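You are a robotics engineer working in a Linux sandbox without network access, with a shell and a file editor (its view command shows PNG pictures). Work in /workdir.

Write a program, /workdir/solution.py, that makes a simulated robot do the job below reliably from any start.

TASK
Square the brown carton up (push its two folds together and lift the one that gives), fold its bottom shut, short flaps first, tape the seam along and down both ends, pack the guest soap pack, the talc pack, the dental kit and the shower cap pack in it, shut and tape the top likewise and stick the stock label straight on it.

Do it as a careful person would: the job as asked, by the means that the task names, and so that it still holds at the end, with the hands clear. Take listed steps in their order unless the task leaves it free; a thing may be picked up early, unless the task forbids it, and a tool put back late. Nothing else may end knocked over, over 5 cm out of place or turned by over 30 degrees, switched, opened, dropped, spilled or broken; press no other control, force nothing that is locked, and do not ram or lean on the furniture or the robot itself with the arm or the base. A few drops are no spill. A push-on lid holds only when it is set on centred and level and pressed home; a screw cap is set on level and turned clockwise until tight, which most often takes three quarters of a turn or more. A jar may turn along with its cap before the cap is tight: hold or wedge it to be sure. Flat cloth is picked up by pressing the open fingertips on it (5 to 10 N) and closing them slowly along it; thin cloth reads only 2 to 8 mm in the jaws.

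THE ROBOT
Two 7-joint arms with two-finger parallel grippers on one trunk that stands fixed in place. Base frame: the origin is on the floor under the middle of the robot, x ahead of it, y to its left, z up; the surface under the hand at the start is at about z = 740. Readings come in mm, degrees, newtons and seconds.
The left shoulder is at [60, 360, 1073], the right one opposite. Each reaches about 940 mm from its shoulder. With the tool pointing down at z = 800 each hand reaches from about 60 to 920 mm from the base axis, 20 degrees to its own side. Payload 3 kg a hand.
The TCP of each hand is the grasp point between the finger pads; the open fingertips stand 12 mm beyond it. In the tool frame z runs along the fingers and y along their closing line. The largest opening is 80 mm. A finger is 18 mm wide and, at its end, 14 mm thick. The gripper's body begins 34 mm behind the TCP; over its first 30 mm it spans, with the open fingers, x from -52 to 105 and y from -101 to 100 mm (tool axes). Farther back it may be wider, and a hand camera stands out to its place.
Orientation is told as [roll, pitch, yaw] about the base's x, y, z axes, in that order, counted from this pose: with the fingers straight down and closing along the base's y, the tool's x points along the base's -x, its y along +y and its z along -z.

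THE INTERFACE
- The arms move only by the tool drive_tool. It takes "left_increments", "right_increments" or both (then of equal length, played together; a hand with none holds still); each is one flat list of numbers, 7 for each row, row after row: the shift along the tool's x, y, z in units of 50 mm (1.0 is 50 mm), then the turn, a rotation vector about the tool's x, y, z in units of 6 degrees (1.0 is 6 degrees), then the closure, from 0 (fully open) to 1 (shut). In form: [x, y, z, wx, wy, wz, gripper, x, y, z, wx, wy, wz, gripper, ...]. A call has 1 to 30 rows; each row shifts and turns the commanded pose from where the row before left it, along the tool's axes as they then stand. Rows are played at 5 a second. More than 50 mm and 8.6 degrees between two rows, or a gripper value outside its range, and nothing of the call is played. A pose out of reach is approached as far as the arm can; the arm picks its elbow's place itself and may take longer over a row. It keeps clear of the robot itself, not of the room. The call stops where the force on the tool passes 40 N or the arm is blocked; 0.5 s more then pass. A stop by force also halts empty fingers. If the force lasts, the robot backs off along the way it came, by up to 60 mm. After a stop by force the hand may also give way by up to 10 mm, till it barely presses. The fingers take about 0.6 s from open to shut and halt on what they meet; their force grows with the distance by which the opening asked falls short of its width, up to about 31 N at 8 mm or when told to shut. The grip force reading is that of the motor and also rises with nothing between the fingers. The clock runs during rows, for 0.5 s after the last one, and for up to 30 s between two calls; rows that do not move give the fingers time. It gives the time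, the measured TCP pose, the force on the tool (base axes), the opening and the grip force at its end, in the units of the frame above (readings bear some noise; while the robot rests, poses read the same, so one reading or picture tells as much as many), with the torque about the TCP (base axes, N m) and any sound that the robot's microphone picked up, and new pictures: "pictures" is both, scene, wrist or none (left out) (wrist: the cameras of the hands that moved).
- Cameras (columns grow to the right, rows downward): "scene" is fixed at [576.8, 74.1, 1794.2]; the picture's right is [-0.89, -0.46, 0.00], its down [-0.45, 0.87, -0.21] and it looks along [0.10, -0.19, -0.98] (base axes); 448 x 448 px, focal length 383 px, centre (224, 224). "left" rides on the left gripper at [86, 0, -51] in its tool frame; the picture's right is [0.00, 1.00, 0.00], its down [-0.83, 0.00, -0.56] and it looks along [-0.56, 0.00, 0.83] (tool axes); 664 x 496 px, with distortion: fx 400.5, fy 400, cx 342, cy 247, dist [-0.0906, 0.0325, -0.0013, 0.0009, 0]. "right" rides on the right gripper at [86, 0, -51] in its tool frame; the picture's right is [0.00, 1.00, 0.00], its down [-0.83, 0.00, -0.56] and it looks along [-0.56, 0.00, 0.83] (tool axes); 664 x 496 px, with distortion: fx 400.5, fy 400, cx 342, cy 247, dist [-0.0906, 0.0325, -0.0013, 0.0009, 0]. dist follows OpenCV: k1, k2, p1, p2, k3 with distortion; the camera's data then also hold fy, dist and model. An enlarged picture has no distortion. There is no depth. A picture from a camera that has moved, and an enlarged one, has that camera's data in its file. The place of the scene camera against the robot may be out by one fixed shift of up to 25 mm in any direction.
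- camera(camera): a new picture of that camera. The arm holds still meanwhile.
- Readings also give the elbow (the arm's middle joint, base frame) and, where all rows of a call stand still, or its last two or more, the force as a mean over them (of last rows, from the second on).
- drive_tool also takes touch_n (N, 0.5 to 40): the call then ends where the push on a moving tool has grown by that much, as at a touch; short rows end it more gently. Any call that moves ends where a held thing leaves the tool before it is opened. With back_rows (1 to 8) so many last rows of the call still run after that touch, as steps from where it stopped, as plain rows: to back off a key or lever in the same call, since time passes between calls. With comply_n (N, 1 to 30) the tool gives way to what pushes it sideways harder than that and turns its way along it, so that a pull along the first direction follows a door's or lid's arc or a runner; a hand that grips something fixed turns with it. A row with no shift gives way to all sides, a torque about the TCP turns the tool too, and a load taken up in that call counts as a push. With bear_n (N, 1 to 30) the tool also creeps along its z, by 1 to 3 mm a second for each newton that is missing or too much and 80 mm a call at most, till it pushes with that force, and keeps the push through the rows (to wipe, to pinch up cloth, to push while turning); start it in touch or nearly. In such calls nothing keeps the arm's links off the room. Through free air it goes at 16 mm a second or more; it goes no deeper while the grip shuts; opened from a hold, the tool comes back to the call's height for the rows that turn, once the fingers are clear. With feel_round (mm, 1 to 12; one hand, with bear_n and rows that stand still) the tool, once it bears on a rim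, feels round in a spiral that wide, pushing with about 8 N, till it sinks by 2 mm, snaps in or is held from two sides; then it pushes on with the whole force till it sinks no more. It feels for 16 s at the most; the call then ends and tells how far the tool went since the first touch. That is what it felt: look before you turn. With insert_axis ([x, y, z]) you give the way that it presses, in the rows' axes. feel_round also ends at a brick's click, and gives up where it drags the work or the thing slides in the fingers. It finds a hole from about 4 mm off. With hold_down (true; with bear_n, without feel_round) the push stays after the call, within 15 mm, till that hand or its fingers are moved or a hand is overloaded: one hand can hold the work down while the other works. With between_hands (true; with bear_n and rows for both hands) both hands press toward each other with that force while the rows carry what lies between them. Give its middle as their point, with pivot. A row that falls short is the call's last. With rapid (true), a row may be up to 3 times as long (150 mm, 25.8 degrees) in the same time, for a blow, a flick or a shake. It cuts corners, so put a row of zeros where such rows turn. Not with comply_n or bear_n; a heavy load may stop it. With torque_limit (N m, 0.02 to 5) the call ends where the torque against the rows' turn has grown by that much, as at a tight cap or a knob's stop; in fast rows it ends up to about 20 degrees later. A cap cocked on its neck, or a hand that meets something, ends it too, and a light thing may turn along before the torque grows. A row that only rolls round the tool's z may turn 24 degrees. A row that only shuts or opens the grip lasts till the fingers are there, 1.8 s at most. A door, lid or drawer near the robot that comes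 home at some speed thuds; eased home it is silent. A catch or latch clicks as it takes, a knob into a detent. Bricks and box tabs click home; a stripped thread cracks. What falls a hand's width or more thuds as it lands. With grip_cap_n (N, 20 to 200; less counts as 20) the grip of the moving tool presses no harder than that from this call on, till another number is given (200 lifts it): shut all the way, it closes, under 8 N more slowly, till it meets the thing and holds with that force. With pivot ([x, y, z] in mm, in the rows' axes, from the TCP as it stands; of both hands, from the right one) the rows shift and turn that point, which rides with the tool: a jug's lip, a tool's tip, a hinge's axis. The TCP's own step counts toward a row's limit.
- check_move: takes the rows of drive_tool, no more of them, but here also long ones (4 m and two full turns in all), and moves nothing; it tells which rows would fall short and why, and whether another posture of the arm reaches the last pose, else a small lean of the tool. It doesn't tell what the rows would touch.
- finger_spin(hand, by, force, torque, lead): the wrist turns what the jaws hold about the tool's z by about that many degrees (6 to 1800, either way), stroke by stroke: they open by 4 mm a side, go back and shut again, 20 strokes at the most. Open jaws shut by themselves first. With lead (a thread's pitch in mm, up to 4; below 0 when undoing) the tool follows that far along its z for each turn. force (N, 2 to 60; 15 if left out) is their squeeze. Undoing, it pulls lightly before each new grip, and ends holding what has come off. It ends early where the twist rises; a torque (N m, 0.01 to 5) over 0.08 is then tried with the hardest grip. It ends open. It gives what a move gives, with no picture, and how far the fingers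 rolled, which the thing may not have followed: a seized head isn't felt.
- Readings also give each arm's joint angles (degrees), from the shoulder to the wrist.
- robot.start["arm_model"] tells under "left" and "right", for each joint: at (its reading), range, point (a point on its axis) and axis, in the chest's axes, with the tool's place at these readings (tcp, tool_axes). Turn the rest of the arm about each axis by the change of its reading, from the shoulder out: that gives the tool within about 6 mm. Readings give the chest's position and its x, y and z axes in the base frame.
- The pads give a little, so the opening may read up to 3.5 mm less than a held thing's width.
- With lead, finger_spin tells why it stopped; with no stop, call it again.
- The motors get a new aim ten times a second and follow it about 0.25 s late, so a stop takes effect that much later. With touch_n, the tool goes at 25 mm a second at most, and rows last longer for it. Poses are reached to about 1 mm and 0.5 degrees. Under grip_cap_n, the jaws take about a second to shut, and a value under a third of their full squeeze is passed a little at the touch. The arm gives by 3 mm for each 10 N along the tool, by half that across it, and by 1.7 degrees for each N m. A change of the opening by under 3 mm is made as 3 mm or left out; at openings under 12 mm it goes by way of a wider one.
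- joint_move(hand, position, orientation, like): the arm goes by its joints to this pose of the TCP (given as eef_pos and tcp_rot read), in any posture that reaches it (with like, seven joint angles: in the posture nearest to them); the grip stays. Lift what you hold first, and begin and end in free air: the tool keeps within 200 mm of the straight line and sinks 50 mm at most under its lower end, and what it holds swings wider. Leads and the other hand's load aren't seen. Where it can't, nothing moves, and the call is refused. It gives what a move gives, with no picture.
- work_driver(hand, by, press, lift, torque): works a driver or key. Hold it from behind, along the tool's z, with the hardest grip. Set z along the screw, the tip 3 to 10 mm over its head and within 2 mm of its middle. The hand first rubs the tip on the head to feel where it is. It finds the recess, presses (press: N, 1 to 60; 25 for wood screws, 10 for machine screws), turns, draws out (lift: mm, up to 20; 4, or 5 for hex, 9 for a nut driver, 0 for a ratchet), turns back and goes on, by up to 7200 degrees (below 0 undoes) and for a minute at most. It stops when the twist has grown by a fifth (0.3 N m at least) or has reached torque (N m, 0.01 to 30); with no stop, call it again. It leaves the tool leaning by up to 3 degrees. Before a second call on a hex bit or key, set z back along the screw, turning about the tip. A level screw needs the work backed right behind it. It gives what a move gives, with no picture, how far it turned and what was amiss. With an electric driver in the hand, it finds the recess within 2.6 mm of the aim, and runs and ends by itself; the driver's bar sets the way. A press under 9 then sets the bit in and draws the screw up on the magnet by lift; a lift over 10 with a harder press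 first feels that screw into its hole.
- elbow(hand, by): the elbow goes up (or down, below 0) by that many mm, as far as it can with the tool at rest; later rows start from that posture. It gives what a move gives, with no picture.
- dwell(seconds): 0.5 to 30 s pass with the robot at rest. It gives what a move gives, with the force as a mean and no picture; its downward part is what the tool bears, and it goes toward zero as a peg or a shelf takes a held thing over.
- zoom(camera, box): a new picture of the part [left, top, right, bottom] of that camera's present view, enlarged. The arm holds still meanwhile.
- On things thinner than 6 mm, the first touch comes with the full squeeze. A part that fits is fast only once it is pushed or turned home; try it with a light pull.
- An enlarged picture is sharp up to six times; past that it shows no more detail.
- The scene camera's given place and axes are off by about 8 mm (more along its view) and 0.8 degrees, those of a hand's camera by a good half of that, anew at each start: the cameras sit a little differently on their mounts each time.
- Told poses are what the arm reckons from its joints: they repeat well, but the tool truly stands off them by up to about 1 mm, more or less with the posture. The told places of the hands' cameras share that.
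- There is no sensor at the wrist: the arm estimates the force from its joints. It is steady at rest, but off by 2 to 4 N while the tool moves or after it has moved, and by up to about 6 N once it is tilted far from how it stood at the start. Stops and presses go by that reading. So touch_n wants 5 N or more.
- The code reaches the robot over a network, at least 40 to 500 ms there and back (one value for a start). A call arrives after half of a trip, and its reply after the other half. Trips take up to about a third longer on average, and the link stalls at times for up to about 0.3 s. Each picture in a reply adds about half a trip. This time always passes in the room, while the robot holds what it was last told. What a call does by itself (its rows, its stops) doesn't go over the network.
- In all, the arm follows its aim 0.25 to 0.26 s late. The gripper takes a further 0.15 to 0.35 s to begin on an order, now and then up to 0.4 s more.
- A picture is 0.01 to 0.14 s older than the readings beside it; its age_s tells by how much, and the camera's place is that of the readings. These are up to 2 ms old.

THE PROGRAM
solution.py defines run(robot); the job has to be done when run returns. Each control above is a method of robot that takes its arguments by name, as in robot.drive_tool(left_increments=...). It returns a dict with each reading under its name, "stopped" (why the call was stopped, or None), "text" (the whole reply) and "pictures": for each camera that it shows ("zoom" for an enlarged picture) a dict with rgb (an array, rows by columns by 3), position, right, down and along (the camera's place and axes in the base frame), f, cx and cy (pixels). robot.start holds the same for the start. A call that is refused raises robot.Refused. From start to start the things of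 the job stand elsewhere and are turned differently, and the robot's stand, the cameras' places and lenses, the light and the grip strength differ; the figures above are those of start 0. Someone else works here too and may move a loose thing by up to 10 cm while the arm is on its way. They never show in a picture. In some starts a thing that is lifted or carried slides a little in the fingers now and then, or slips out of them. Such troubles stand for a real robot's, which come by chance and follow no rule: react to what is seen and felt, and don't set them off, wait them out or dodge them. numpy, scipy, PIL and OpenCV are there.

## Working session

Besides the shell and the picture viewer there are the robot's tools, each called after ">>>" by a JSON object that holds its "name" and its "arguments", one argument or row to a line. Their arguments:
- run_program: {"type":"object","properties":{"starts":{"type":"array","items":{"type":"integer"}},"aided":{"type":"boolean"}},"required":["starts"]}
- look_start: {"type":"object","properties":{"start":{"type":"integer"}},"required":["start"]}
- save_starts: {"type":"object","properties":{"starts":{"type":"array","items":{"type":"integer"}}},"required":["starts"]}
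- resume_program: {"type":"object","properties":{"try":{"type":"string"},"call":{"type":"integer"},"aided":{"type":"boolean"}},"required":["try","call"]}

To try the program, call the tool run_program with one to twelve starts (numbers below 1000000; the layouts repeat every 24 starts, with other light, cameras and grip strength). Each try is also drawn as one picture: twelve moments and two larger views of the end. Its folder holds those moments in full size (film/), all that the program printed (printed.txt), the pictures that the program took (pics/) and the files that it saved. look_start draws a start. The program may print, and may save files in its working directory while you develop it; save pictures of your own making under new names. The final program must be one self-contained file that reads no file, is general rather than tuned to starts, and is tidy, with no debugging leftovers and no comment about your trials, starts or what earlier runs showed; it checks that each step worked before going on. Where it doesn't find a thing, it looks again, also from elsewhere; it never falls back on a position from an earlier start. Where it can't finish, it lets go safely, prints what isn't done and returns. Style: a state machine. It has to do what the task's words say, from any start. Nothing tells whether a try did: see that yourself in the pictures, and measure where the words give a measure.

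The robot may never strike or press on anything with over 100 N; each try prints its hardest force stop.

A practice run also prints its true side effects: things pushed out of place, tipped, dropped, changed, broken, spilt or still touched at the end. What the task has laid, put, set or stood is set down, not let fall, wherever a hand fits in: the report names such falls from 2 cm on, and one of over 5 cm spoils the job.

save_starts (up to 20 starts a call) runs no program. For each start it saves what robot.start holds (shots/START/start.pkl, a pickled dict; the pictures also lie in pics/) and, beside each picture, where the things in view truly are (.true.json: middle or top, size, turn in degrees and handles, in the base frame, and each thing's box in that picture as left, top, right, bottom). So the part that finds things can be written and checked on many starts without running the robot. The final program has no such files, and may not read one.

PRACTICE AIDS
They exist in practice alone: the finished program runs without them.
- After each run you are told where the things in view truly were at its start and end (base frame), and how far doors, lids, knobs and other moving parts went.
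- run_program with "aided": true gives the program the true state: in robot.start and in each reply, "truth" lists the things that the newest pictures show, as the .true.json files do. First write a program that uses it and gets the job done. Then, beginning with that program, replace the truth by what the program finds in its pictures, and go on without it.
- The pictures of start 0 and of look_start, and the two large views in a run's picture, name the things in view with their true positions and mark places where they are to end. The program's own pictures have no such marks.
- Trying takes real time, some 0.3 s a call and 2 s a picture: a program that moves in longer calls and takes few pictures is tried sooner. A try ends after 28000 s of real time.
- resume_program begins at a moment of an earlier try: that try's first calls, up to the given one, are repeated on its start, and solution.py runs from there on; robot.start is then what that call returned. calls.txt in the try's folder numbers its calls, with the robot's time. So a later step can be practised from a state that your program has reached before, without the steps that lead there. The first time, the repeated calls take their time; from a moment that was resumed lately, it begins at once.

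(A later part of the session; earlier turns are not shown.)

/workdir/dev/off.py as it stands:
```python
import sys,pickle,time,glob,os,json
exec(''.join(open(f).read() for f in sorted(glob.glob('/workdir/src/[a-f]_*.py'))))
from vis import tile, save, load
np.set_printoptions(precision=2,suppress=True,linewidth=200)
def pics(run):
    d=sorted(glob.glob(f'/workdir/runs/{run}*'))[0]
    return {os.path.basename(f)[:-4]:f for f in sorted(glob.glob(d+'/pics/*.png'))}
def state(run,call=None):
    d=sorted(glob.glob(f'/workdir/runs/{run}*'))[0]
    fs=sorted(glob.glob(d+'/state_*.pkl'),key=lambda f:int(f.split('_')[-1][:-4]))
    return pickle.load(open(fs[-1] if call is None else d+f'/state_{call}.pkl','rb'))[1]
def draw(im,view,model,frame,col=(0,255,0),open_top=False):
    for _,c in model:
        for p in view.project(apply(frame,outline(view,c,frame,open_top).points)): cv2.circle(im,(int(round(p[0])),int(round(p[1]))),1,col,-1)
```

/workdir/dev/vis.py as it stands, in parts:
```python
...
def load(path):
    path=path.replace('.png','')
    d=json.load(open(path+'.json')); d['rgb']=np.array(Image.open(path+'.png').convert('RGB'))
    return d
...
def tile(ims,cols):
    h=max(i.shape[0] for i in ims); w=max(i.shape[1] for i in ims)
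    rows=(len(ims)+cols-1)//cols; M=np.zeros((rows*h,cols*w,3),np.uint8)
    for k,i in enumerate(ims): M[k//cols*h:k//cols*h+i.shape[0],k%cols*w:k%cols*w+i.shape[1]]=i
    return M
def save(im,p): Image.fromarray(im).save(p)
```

View /workdir/dev/m1.png

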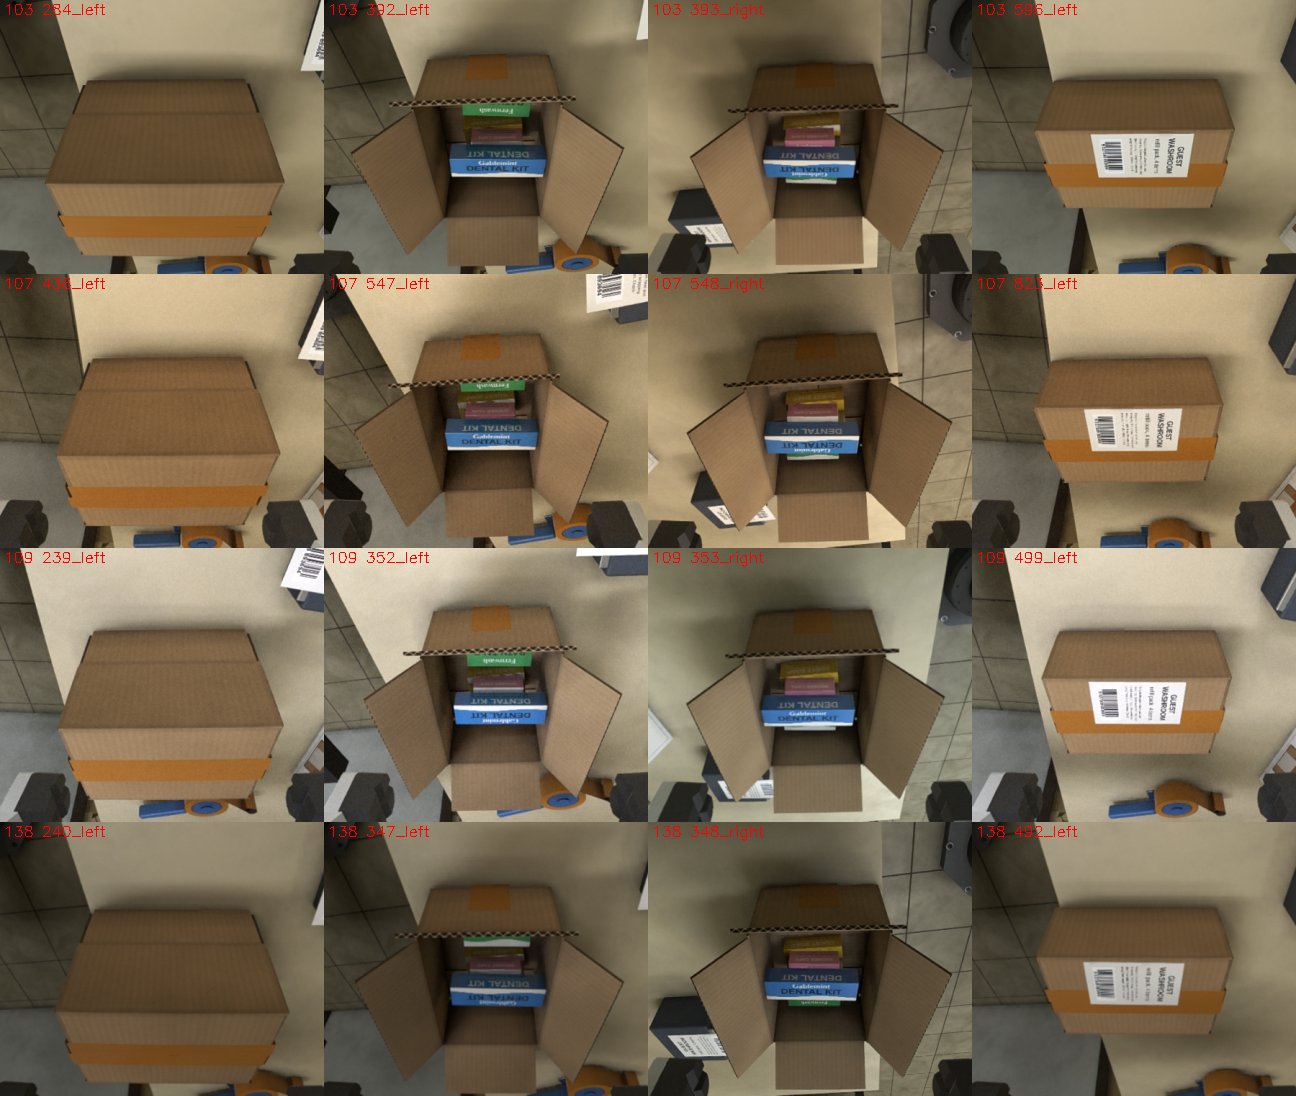

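```bash
cd /workdir; sed -n 305,666p src/f_job.py
```

```text
    def slide(self, name):
        """Draws a pack into the open with the fingertips on its top, if there is a way. Tells whether there is."""
        arms, table = self.arms, self.table
        steps = self.approach_pack(name, lambda: table.sliding(name, self.carton_box()))
        if steps:
            frame, size = table.packs[name]
            press, shift = frame @ steps[0], steps[1]
            arms.go({"left": raised(press, 15)}, step=25, jaws=4)
            depth = arms.press("left", lambda depth: raised(press, -depth), -EZ, 7, 3, -4, 8)
            arms.go({"left": shifted(raised(press, -depth), shift)}, step=8, rest=1)
            arms.travel({"left": shifted(raised(press, 60), shift)}, step=20)
            table.packs[name] = shifted(frame, shift), size
        return bool(steps)

    def move_a_pack(self, names):
        """Moves one of these packs toward a better place. Tells whether any could be moved."""
        self.moves += 1
        return self.moves < 18 and (any(map(self.park, names)) or any(map(self.slide, names)))

    def clear_space(self):
        """Moves the packs that lie in the way of the work, or where they will be hard to take."""
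        table = self.table
        names = [name for name in PACKS if not table.well_placed(name)]
        names.sort(key=lambda name: table.packs[name][0][0, 3])
        return "clear_space" if names and self.move_a_pack(names) else "drag"

    def pack(self):
        arms, table = self.arms, self.table
        name = next(iter(table.packs))
        self.make_way()

        def plan():
            grasps = table.grasps(name, table.packs[name][0], self.carton_box(), [PACKING_PITCH])
            return grasps[0][1:] if grasps else None

        steps = self.approach_pack(name, plan)
        if steps is None:
            if not self.move_a_pack([name]):
                raise Trouble(f"the {name} cannot be grasped")
            return "pack"
        self.take_pack(name, *steps)
        across, roll, floor = PACKING[name]
        height = table.packs[name][1][2]
        goal = self.carton @ pose([8, across, floor + height - 2], turn(EX, roll) @ pitched(PACKING_PITCH))
        self.cross_over("left", shifted(goal, (0, -across / 2, TABLE + 215 - goal[2, 3])))
        arms.go({"left": raised(goal, 50)}, step=25)
        self.set_down("left", goal)
        arms.travel({"left": shifted(goal, (0, -across / 2, TABLE + 235 - goal[2, 3]))})
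        return "check_pack"

    def check_pack(self):
        packs = self.table.packs
        name = next(iter(packs))
        views = self.find_carton()
        if self.shows(views, PACKS[name][0], (-68, 68), (-100, 100), PACKING[name][2] + 20) > 0.025:
            del packs[name]
            self.tick(f"pack the {name}")
        return "pack" if packs else "fold_short"

    # ------------------------------------------------------------ squaring the carton

    def drag(self):
        """Slides the flat carton to where both hands have room at its folds; small circles let it turn easily."""
        arms, goal = self.arms, self.table.squaring_place
        self.find_carton()
        length, angle = gap(self.carton, goal)
        if length < 12 and angle < 4:
            return "square"

        def hand(frame, height, x=0, y=0):
            return frame @ pose([x, y - 60, height], inward("right", 0, -EY))

        arms.travel({"left": shifted(arms.aim["left"], 120 * EY), "right": hand(self.carton, 120)})
        arms.go({"right": hand(self.carton, 40)})
        depth = arms.press("right", lambda depth: hand(self.carton, -depth), -EZ, 14, 3.3, -28, -12)
        count = 4 + math.ceil(max(length / 8, angle / 0.8))
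        radii = [3 * min(3, k, count - k) for k in range(count + 1)]
        arms.go({"right": [hand(blend(self.carton, goal, k / count), -depth, radius * cos(60 * k), radius * sin(60 * k))
                           for k, radius in enumerate(radii)]}, rest=2)
        self.carton = goal
        arms.travel({"right": hand(goal, 120)})
        return "drag"

    def square(self):
        """Pushes the folds together and lifts the right one, so that the walls part and stay a little apart."""
        arms = self.arms
        first_bite = 9

        def hand_at(hand, angle, slack=0, height=0):
            bite = np.interp(angle, (8, 25, 65), (first_bite, 3, 1)) - slack
            if hand == "left":
                return backstop(np.interp(angle, (15, 45), (0, 27)), bite, height)
            place = [0, bite - 110 - 150 * cos(angle) - 4 * sin(angle), 1.5 + 150 * sin(angle) + height]
            return tip_pose(place, inward(hand, np.interp(angle, (25, 60), (-8, 0)), -EY), [-9, 0, 12.5])

        def lift(*angles):
            arms.go(self.both(hand_at, *((angle,) for angle in angles)), step=12, rest=2)

        arms.travel(self.both(hand_at, (0, 20, 120)), jaws=44)
        arms.go(self.both(hand_at, (0, 20, 28)), step=25, rest=1)
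        arms.go(self.both(hand_at, (0, 20)), step=6, rest=2)
        if max(arms.force(hand)[2] for hand in HANDS) > 12:
            raise Trouble("the fingers met something beside the folds")
        arms.go(self.both(hand_at, (0,)), step=4, rest=3)
        while self.between_hands() < self.squeeze - 2:
            if first_bite >= 20:
                raise Trouble("the folds are not between the hands")
            first_bite += min(4, (self.squeeze - self.between_hands()) / 2.6)
            arms.go(self.both(hand_at, (0,)), step=3, rest=3)
        lift(*range(1, 9), *range(10, 26, 3), 29, 33)
        if self.between_hands() > 12:
            lift(*range(30, -1, -3))
            self.squeeze = 34
            raise Trouble("the folds do not give")
        lift(*range(37, 70, 4))
        arms.go({"right": [self.carton @ hand_at("right", angle, 2) for angle in range(62, 12, -6)]}, step=15, rest=2)
        arms.travel({"right": [self.carton @ hand_at("right", 14, 25, height) for height in (0, 90)]})
        self.wall_angle = 12
        return "set_walls"

    def set_walls(self):
        """Takes the right fold between the fingers and bends the walls past upright, so that they stay upright."""
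        arms, first = self.arms, max(12, self.wall_angle - 8)

        def hook(angle, slack=0, height=0):
            reach = 111.5 + 150 * cos(angle) + np.interp(angle, (12, 25, 85, 135), (-5, -2, 2, 14)) + slack
            place = [0, -reach, 150 * sin(angle) - 4 + height]
            return self.carton @ tip_pose(place, inward("right", 9, -EX), [0, -40, 11])

        def bend(angles, height):
            arms.go({"right": [hook(angle, 0, height(angle)) for angle in angles]}, step=12, rest=2)

        arms.travel({"right": hook(first, 25, 90)}, jaws=80)
        idle = arms.force("right")
        arms.go({"right": [hook(first, 25), hook(first)]}, step=10, rest=2)
        bend([angle for angle in (14, 17, *range(20, 86, 5)) if angle > first], lambda angle: lack(55, angle) / 10)
        depth = arms.press("right", lambda depth: hook(85, 0, -depth), -EZ, 13, 3, -3, 10, idle)
        arms.travel({"left": [self.carton @ backstop(27, -20, 0), self.carton @ backstop(27, -130, 250)]}, step=30)
        bend((*range(89, 125, 4), 125, 128, 131, 134), lambda angle: np.interp(angle, (107, 127), (0, 2)) - depth)
        self.robot.dwell(seconds=9)
        bend(range(130, 85, -5), lambda angle: 7 - depth)
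        arms.travel({"right": hook(90, 30, 100)}, step=15)
        return "size_up"

    def size_up(self):
        """Looks how far the walls of the lying carton are raised, and goes on from there."""
        self.shape = "tube"
        self.find_carton()
        if self.wall_angle == 90:
            return "stand_up"
        if self.wall_angle == 0:
            self.shape = "flat"
            return "drag"
        self.arms.travel({"left": self.carton @ backstop(27, -40, 200)}, jaws=44)
        self.arms.go({"left": [self.carton @ backstop(27, bite, 0) for bite in (-30, 1)]}, step=10)
        return "set_walls"

    def carry_carton(self, hand_at, squeeze, way, stand, spin):
        """Squeezes the carton between both hands, carries it along a way and stands it down."""
        arms = self.arms
        arms.go(self.both(hand_at, (*squeeze, -15)), step=25, rest=2)
        idle = self.between_hands()
        arms.go(self.both(hand_at, (*squeeze, 4)), step=4, rest=2)
        if self.between_hands() - idle < 4:
            raise Trouble("the carton is not between the hands")
        self.lifted = True
        arms.go(self.both(hand_at, *((*station, 4) for station in way)), step=15, spin=spin)
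        arms.go(self.both(hand_at, (*stand, 4)), step=4, rest=2)
        self.lifted = False
        arms.go(self.both(hand_at, (*stand, -25)), step=8)

    def stand_up(self):
        """Takes the squared carton between both hands and stands it up with its bottom on top."""
        def hand_at(hand, angle, height, overlap):
            grip = pose([-10, SIDE[hand] * (125.5 - overlap), 33.5], turn(EY, -18) @ inward(hand, 90, EZ))
            return pose(height * EZ, turn(EY, angle)) @ grip

        self.arms.settle("right", 0)
        self.arms.travel(self.both(hand_at, (0, 200, -45)), jaws=48)
        self.carry_carton(hand_at, (0, 78.5), [(0, 165), (90, 170), (90, 135)], (90, 126.5), spin=6)
        self.arms.travel(self.both(hand_at, (60, 300, -70)))
        return "check_standing"

    def check_standing(self):
        self.shape, lying_at = "open", self.carton
        with contextlib.suppress(Trouble):
            if self.flap_edges(self.find_carton(), -16, 20) > 0.05:
                self.table.flat_way = []
                self.tick("square the carton")
                return "fold_short"
        self.carton = lying_at
        return "size_up"

    # ------------------------------------------------------------ flaps

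    def fold_short(self):
        """Bends both short flaps in, so far past level that they do not spring up again."""
        arms, first = self.arms, 0 if self.bottom_up else -40

        def hand_at(hand, angle, offset=12, away=0):
            radius = np.interp(angle, (-40, 0, 60, 90, 135), (68, 58, 48, 42, 36))
            rotation = inward(hand, np.interp(angle, (135, 165), (25, 12)), -EX)
            place = flap_point(hand, 110, self.rim - 6, angle, radius, offset)
            return tip_pose(place + away * np.array([0, 0.3 * SIDE[hand], 1]), rotation, [0, -47 * SIDE[hand], 8])

        arms.travel(self.both(hand_at, (first, 30, 80)), jaws=80)
        arms.go(self.both(hand_at, (first, 30)), step=25)
        arms.go(self.both(hand_at, *((angle,) for angle in np.linspace(first, 151, 19))), step=10, rest=3)
        self.robot.dwell(seconds=30)
        arms.go(self.both(hand_at, *((angle,) for angle in np.linspace(151, 40, 9))), step=15)
        arms.travel(self.both(hand_at, (40, 12, 100)))
        return "check_short_flaps"

    def check_short_flaps(self):
        views = self.find_carton()
        covered = min(self.shows([view], "card", (-50, 50), (57 * SIDE[hand], 100 * SIDE[hand]), self.rim - 3)
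                      for hand, view in zip(HANDS, views))
        return "turn_carton" if covered > 0.6 and self.flap_edges(views, 79, 104) > 0.2 else "fold_short"

    def carton_goal(self):
        """Where the carton is to stand next, and whether with its length across; it does so only to be packed."""
        across = not self.bottom_up and bool(self.table.packs)
        return self.table.packing_place if across else self.table.work_place, across

    def turn_carton(self):
        """Pinches the near flap and gives the carton a quarter turn on the table, onto the work place."""
        arms = self.arms
        goal, across = self.carton_goal()
        start, turned = self.carton, goal @ QUARTER_TURN
        splay = 0 if across or self.bottom_up else 30
        half, hinge = self.side_hinges(across)
        flap = np.array([-sin(splay), 0, cos(splay)])
        pinch, over = pose(np.array([-half, 0, hinge]) + 62 * flap, axes(-flap, EY)), pose([0, 0, -60])
        self.make_way()
        arms.travel({"left": raised(start @ pinch @ over, 20)}, jaws=56)
        arms.go({"left": [start @ pinch @ over, start @ pinch]}, step=20)
        arms.jaws(0, "left")
        if not 0.8 < arms.opening("left") < 8:
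            raise Trouble("the flap is not in the fingers")
        try:
            arms.go({"left": [blend(start, turned, k / 12) @ pinch for k in range(1, 13)]}, step=15, rest=2)
        finally:
            reached = arms.aim["left"] @ inverse(pinch)
            reached = on_table(*reached[:2, 3], yaw_of(reached))
            self.across = across == (gap(reached, turned)[1] < 45)
            self.carton = reached @ inverse(QUARTER_TURN) if self.across == across else reached
        arms.jaws(56, "left")
        arms.travel({"left": turned @ pinch @ over})
        return "check_place"

    def check_place(self):
        self.find_carton()
        goal, across = self.carton_goal()
        length, angle = gap(self.carton, goal)
        if self.across != across:
            return "turn_carton"
        if length > 25 or angle > 8:
            return "shove"
        return "splay" if across else "fold_long"

    def shove(self):
        """Takes a carton that stands out of place between both hands and slides it back."""
        goal, across = self.carton_goal()
        way = inverse(self.carton) @ goal

        def hand_at(hand, share, height, overlap):
            place = [0, SIDE[hand] * ((113.5 if across else 78.5) - overlap), self.rim + height]
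            return blend(np.eye(4), way, share) @ tip_pose(place, inward(hand, 55, EZ), [9, 0, 12])

        self.arms.travel(self.both(hand_at, (0, 120, -70), (0, -30, -50)), jaws=80)
        self.carry_carton(hand_at, (0, -40), [(1, -40)], (1, -40), spin=3)
        self.arms.travel(self.both(hand_at, (1, 120, -70)))
        self.carton = goal
        return "check_place"

    def fold_long(self):
        """Folds both long flaps down, then holds them shut with the left hand."""
        arms, first = self.arms, 0 if self.bottom_up else -40

        def hand_at(hand, angle, offset=14, away=0):
            place = flap_point(hand, 75, self.rim - 2, angle, np.interp(angle, (-40, 0, 80), (68, 62, 45)), offset)
            return tip_pose(place + away * np.array([0, SIDE[hand], 1]), inward(hand, 40, SIDE[hand] * EY), [0, 0, 4])

        def hold(height):
            return self.carton @ tip_pose([-85, 0, self.rim + height], axes([sin(20), 0, -cos(20)], -EX), [0, 0, 9])

        arms.travel(self.both(hand_at, (first, 45, 60)), jaws=64)
        arms.go(self.both(hand_at, (first, 45)), step=25)
        arms.go(self.both(hand_at, (first,), (first / 2,), (0,), (15,)), step=10, rest=1)
        arms.go(self.both(hand_at, *((angle,) for angle in range(17, 46, 2))), rest=1)
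        arms.go(self.both(hand_at, *((angle,) for angle in range(52, 89, 6))), step=12, rest=3)
        arms.go(self.both(hand_at, *((angle,) for angle in (70, 50, 30, 10))), step=15)
        arms.travel(self.both(hand_at, (10, 60, 70)))
        self.make_way()
        arms.travel({"left": hold(100)}, jaws=80)
        for height, jaws in ((47, 76), (41, 66), (34, 57), (27, 49), (19, 43), (10, 38), (0, 38)):
            arms.go({"left": hold(height)}, step=8, jaws=jaws, rest=1)
        if arms.at("left")[2, 3] > hold(10)[2, 3]:
            raise Trouble("the long flaps do not shut")
        return "take_gun"

    def flip(self):
        """Takes the carton between both hands and turns it over onto its taped bottom."""
        def hand_at(hand, roll, height, overlap):
            if hand == "left":
                return tip_pose([0, 78.5 - overlap, height], turn(EZ, -10) @ inward(hand, 67, EZ), [9, -13, 12])
            tilt = np.interp(roll, (0, 180), (10, -25))
            return tip_pose([0, overlap - 78.5 - 9 * abs(sin(tilt)), height],
                            turn(EY, roll) @ inward(hand, 90 - tilt, -EZ), [0, 0, 12])

        self.arms.settle("right", 0)
        self.arms.travel(self.both(hand_at, (90, 270, -70), (0, 220, -60)), jaws=60)
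        way = [(roll, 190) for roll in range(0, 181, 30)] + [(180, 70)]
        self.carry_carton(hand_at, (0, 119), way, (180, 61.5), spin=5)
        self.arms.travel(self.both(hand_at, (180, 250, -70)))
        return "check_flip"

    def check_flip(self):
        self.shape, self.bottom_up = "open", False
        self.bottom_up = self.shows(self.find_carton(), "orange", (-100, 100), (-14, 14), 179) > 0.6
        return "flip" if self.bottom_up else "splay"

    def splay(self):
        """Bends the top flaps on the left and right outward, to make way for the hand that packs."""
        arms = self.arms

        def hand_at(hand, angle, radius, offset):
            place = flap_point(hand, *self.side_hinges(self.across), -angle, radius, -offset)
            return tip_pose(place, inward(hand, 18, SIDE[hand] * EY), [0, 0, 5])

        arms.travel(self.both(hand_at, (0, 150, 0)), jaws=56)
        arms.go(self.both(hand_at, (0, 100, 22), (0, 62, 22)), step=20)
        arms.go(self.both(hand_at, *((angle, 60, 11) for angle in np.linspace(8, 75, 10))), step=12, rest=2)
        arms.travel(self.both(hand_at, *((angle, 62, 16) for angle in (60, 45, 30, 15)), (15, 150, 16)), step=20)
        return "check_splay"

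    def check_splay(self):
        views = self.find_carton()
        if self.flap_edges(views, -60, -20) < 0.045:
            return "splay"
        return "pack" if self.across else "turn_carton"

    # ------------------------------------------------------------ tape

    def look_at_gun(self):
        """Brings the right hand over the gun and looks at it from there, till it lies where it was taken to be."""
        arms, table = self.arms, self.table
        for _ in range(4):
            hover = lookout(table.gun[0, 3] - 50, table.gun[1, 3], TABLE + 250, 0, 0)
            self.cross_over("right", hover, jaws=80)
            hover = arms.aim["right"]
            seen, table.gun_upturned = self.search(
                "tape gun", lambda views: find_gun(views, table.front, table.gun), arms.look("right"), "right")
            moved, table.gun = gap(seen, table.gun)[0], seen
            if moved < 60 and arms.aim["right"] is hover:
                return

    def grasp_gun(self, grasp, shut_to=0):
        self.arms.travel({"right": raised(grasp, 200)})
        self.pick("right", grasp, 56, 23.5, "gun's handle", shut_to)

    def take_gun(self):
```

```bash
cd /workdir/dev; python3 proof.py 098 100 101 102 105; cp m1.png m2.png; python3 proof.py 098 106 108 110; ls ../runs/098_start104/pics/*.png | sed 's/.*\///' | sort -n | tr '\n' ' '; sed -n 150,232p ../runs/098_start104/calls.txt | tr '\n' ';'
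```

```text
000_left.png 000_right.png 000_scene.png 002_left.png 003_right.png 006_left.png 007_right.png 010_left.png 025_left.png 038_left.png 052_left.png 066_left.png 078_left.png 079_right.png 093_left.png 094_right.png 124_left.png 125_right.png 137_left.png 138_right.png 148_left.png 149_right.png 160_left.png 161_right.png 181_right.png 194_right.png 204_right.png 208_right.png 211_right.png 214_right.png 216_right.png 219_left.png 220_right.png 223_left.png 224_right.png 226_left.png 227_right.png 229_left.png 230_right.png 242_right.png 245_left.png 246_right.png 248_left.png 249_right.png 252_left.png 253_right.png 255_left.png 256_right.png 268_right.png 271_left.png 272_right.png 274_left.png 275_right.png 277_left.png 278_right.png 280_left.png 281_right.png 290_right.png 293_left.png 294_right.png 296_left.png 297_right.png 299_left.png 300_right.png 302_left.png 303_right.png 312_right.png 316_left.png 317_right.png 319_left.png 320_right.png 322_left.png 323_right.png 325_left.png 326_right.png 335_right.png 338_left.png 339_right.png 341_left.png 342_right.png 344_left.png 345_right.png 347_left.png 348_right.png 356_right.png 150 364.9 s drive_tool;151 367.2 s drive_tool;152 369.9 s drive_tool;153 372.3 s drive_tool;154 374.2 s drive_tool;155 375.9 s drive_tool;156 382.7 s drive_tool;157 384.0 s drive_tool;158 385.9 s drive_tool;159 386.1 s camera;160 388.8 s drive_tool;161 391.9 s drive_tool;162 393.4 s drive_tool;163 394.9 s drive_tool;164 396.0 s drive_tool;165 398.1 s drive_tool;166 399.6 s drive_tool;167 400.9 s drive_tool;168 404.5 s drive_tool;169 404.7 s camera;170 406.1 s drive_tool;171 408.5 s drive_tool;172 408.7 s camera;173 410.1 s drive_tool;174 413.4 s drive_tool;175 413.6 s camera;176 415.1 s drive_tool;177 418.1 s drive_tool;178 418.4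 s camera;179 422.4 s drive_tool;180 422.6 s camera;181 425.0 s drive_tool;182 428.3 s drive_tool;183 428.6 s camera;184 428.9 s camera;185 432.7 s drive_tool;186 432.8 s camera;187 433.2 s camera;188 436.6 s drive_tool;189 436.9 s camera;190 437.2 s camera;191 439.8 s drive_tool;192 440.0 s camera;193 440.3 s camera;194 446.3 s drive_tool;195 451.2 s drive_tool;196 453.6 s drive_tool;197 455.6 s drive_tool;198 457.2 s drive_tool;199 459.5 s drive_tool;200 460.8 s drive_tool;201 462.2 s drive_tool;202 463.3 s drive_tool;203 466.6 s drive_tool;204 466.9 s camera;205 468.6 s drive_tool;206 471.9 s drive_tool;207 472.1 s camera;208 472.6 s camera;209 476.3 s drive_tool;210 476.5 s camera;211 476.8 s camera;212 480.3 s drive_tool;213 480.4 s camera;214 480.8 s camera;215 483.4 s drive_tool;216 483.6 s camera;217 483.9 s camera;218 489.8 s drive_tool;219 493.3 s drive_tool;220 495.6 s drive_tool;221 497.3 s drive_tool;222 498.9 s drive_tool;223 501.0 s drive_tool;224 502.3 s drive_tool;225 503.8 s drive_tool;226 504.9 s drive_tool;227 508.3 s drive_tool;228 508.5 s camera;229 510.1 s drive_tool;230 513.4 s drive_tool;231 513.6 s camera;232 514.0 s camera;
```

View /workdir/dev/m2.png

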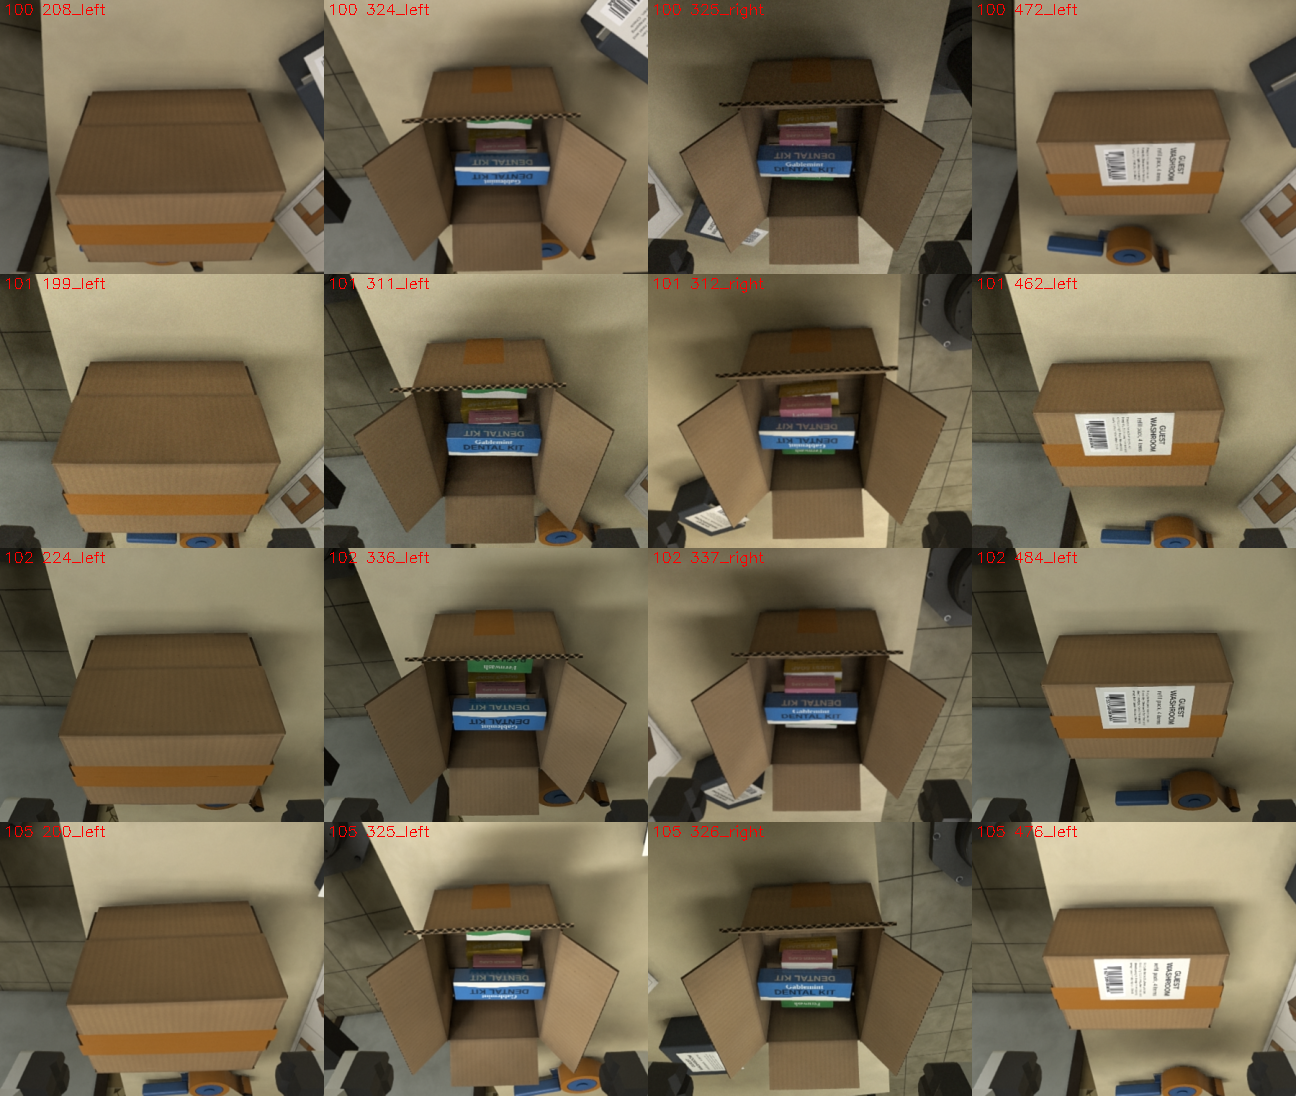

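View /workdir/dev/m1.png

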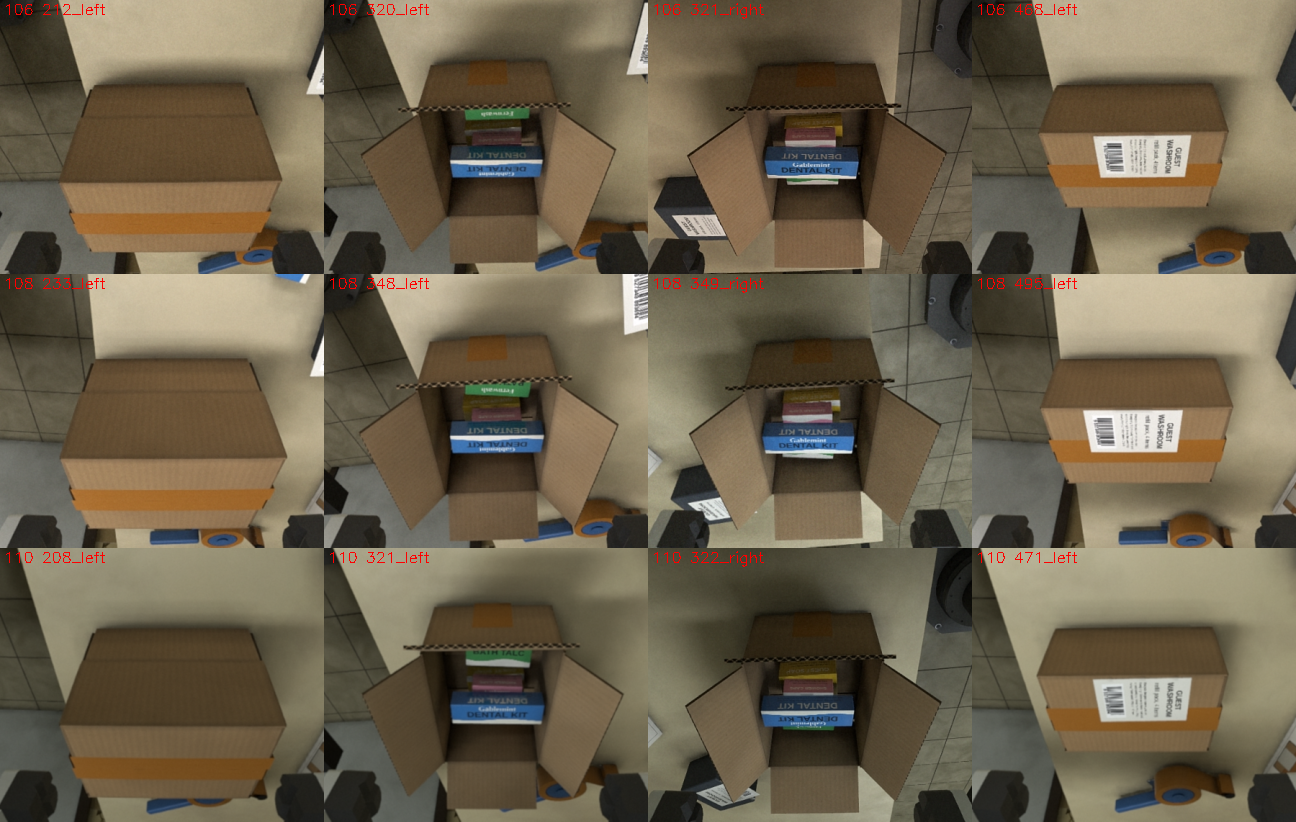

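```bash
cd /workdir/dev; cat off.py; cat tg.py; python3 - <<'E'
from off import *
d='/workdir/runs/098_start104/pics/'
ims=[]
for n in ['181_right','194_right','204_right','208_right','211_right','216_right','226_left','227_right','230_right']:
    im=np.ascontiguousarray(load(d+n+'.png')['rgb']); im=cv2.resize(im,None,fx=.65,fy=.65,interpolation=cv2.INTER_AREA)
    cv2.putText(im,n,(3,14),0,.5,(255,0,0),1); ims.append(im)
save(tile(ims,3),'/workdir/dev/m1.png')
E
```

```text
import sys,pickle,time,glob,os,json
exec(''.join(open(f).read() for f in sorted(glob.glob('/workdir/src/[a-f]_*.py'))))
from vis import tile, save, load
np.set_printoptions(precision=2,suppress=True,linewidth=200)
def pics(run):
    d=sorted(glob.glob(f'/workdir/runs/{run}*'))[0]
    return {os.path.basename(f)[:-4]:f for f in sorted(glob.glob(d+'/pics/*.png'))}
def state(run,call=None):
    d=sorted(glob.glob(f'/workdir/runs/{run}*'))[0]
    fs=sorted(glob.glob(d+'/state_*.pkl'),key=lambda f:int(f.split('_')[-1][:-4]))
    return pickle.load(open(fs[-1] if call is None else d+f'/state_{call}.pkl','rb'))[1]
def draw(im,view,model,frame,col=(0,255,0),open_top=False):
    for _,c in model:
        for p in view.project(apply(frame,outline(view,c,frame,open_top).points)): cv2.circle(im,(int(round(p[0])),int(round(p[1]))),1,col,-1)
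# grip measurements of clean runs, recomputed from the pictures
from off import *
import re
def gripshots(d):
    fs=sorted(glob.glob(d+'/pics/*.png'),key=lambda f:int(os.path.basename(f).split('_')[0]))
    R=[f for f in fs if 'right' in f and not os.path.basename(f).startswith('000')]
    first=[load(f) for f in R[:2]]; mount=find_mount(first)
    tone=find_table_tone([View(p,mount,0.0,80) for p in first])
    out=[]
    for f in R[2:]:
        j=json.load(open(f[:-4]+'.json')); told=pose(j['position'],np.column_stack([j[k] for k in('right','down','along')]))
        tool=told@inverse(pose(CAMERA_AT,CAMERA_AXES.T))
        if abs(tool[2,2])<0.5: out.append((f,tool,mount,tone))
    return out
if __name__=='__main__':
  ims=[]
  for d in sys.argv[1:]:
    line=d
    for f,tool,mount,tone in gripshots('/workdir/runs/'+d):
        v=View(load(f),mount,tone,22); gun=tool@inverse(shifted(gun_grasp(),9.5*EX))
        slip,s=find_slip(v,gun); sl,ps=find_slide(v,gun@slip)
        line+=f' | {os.path.basename(f)[:3]} h{s:.2f} p{ps:.2f}'
        if s<.4 or ps<.3: 
            im=np.ascontiguousarray(load(f)['rgb']); cv2.putText(im,os.path.basename(f),(3,14),0,.5,(255,0,0),1); ims.append(cv2.resize(im,None,fx=.6,fy=.6,interpolation=cv2.INTER_AREA))
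    print(line)
  if ims: save(tile(ims[:6],3),'/workdir/dev/m1.png')
```

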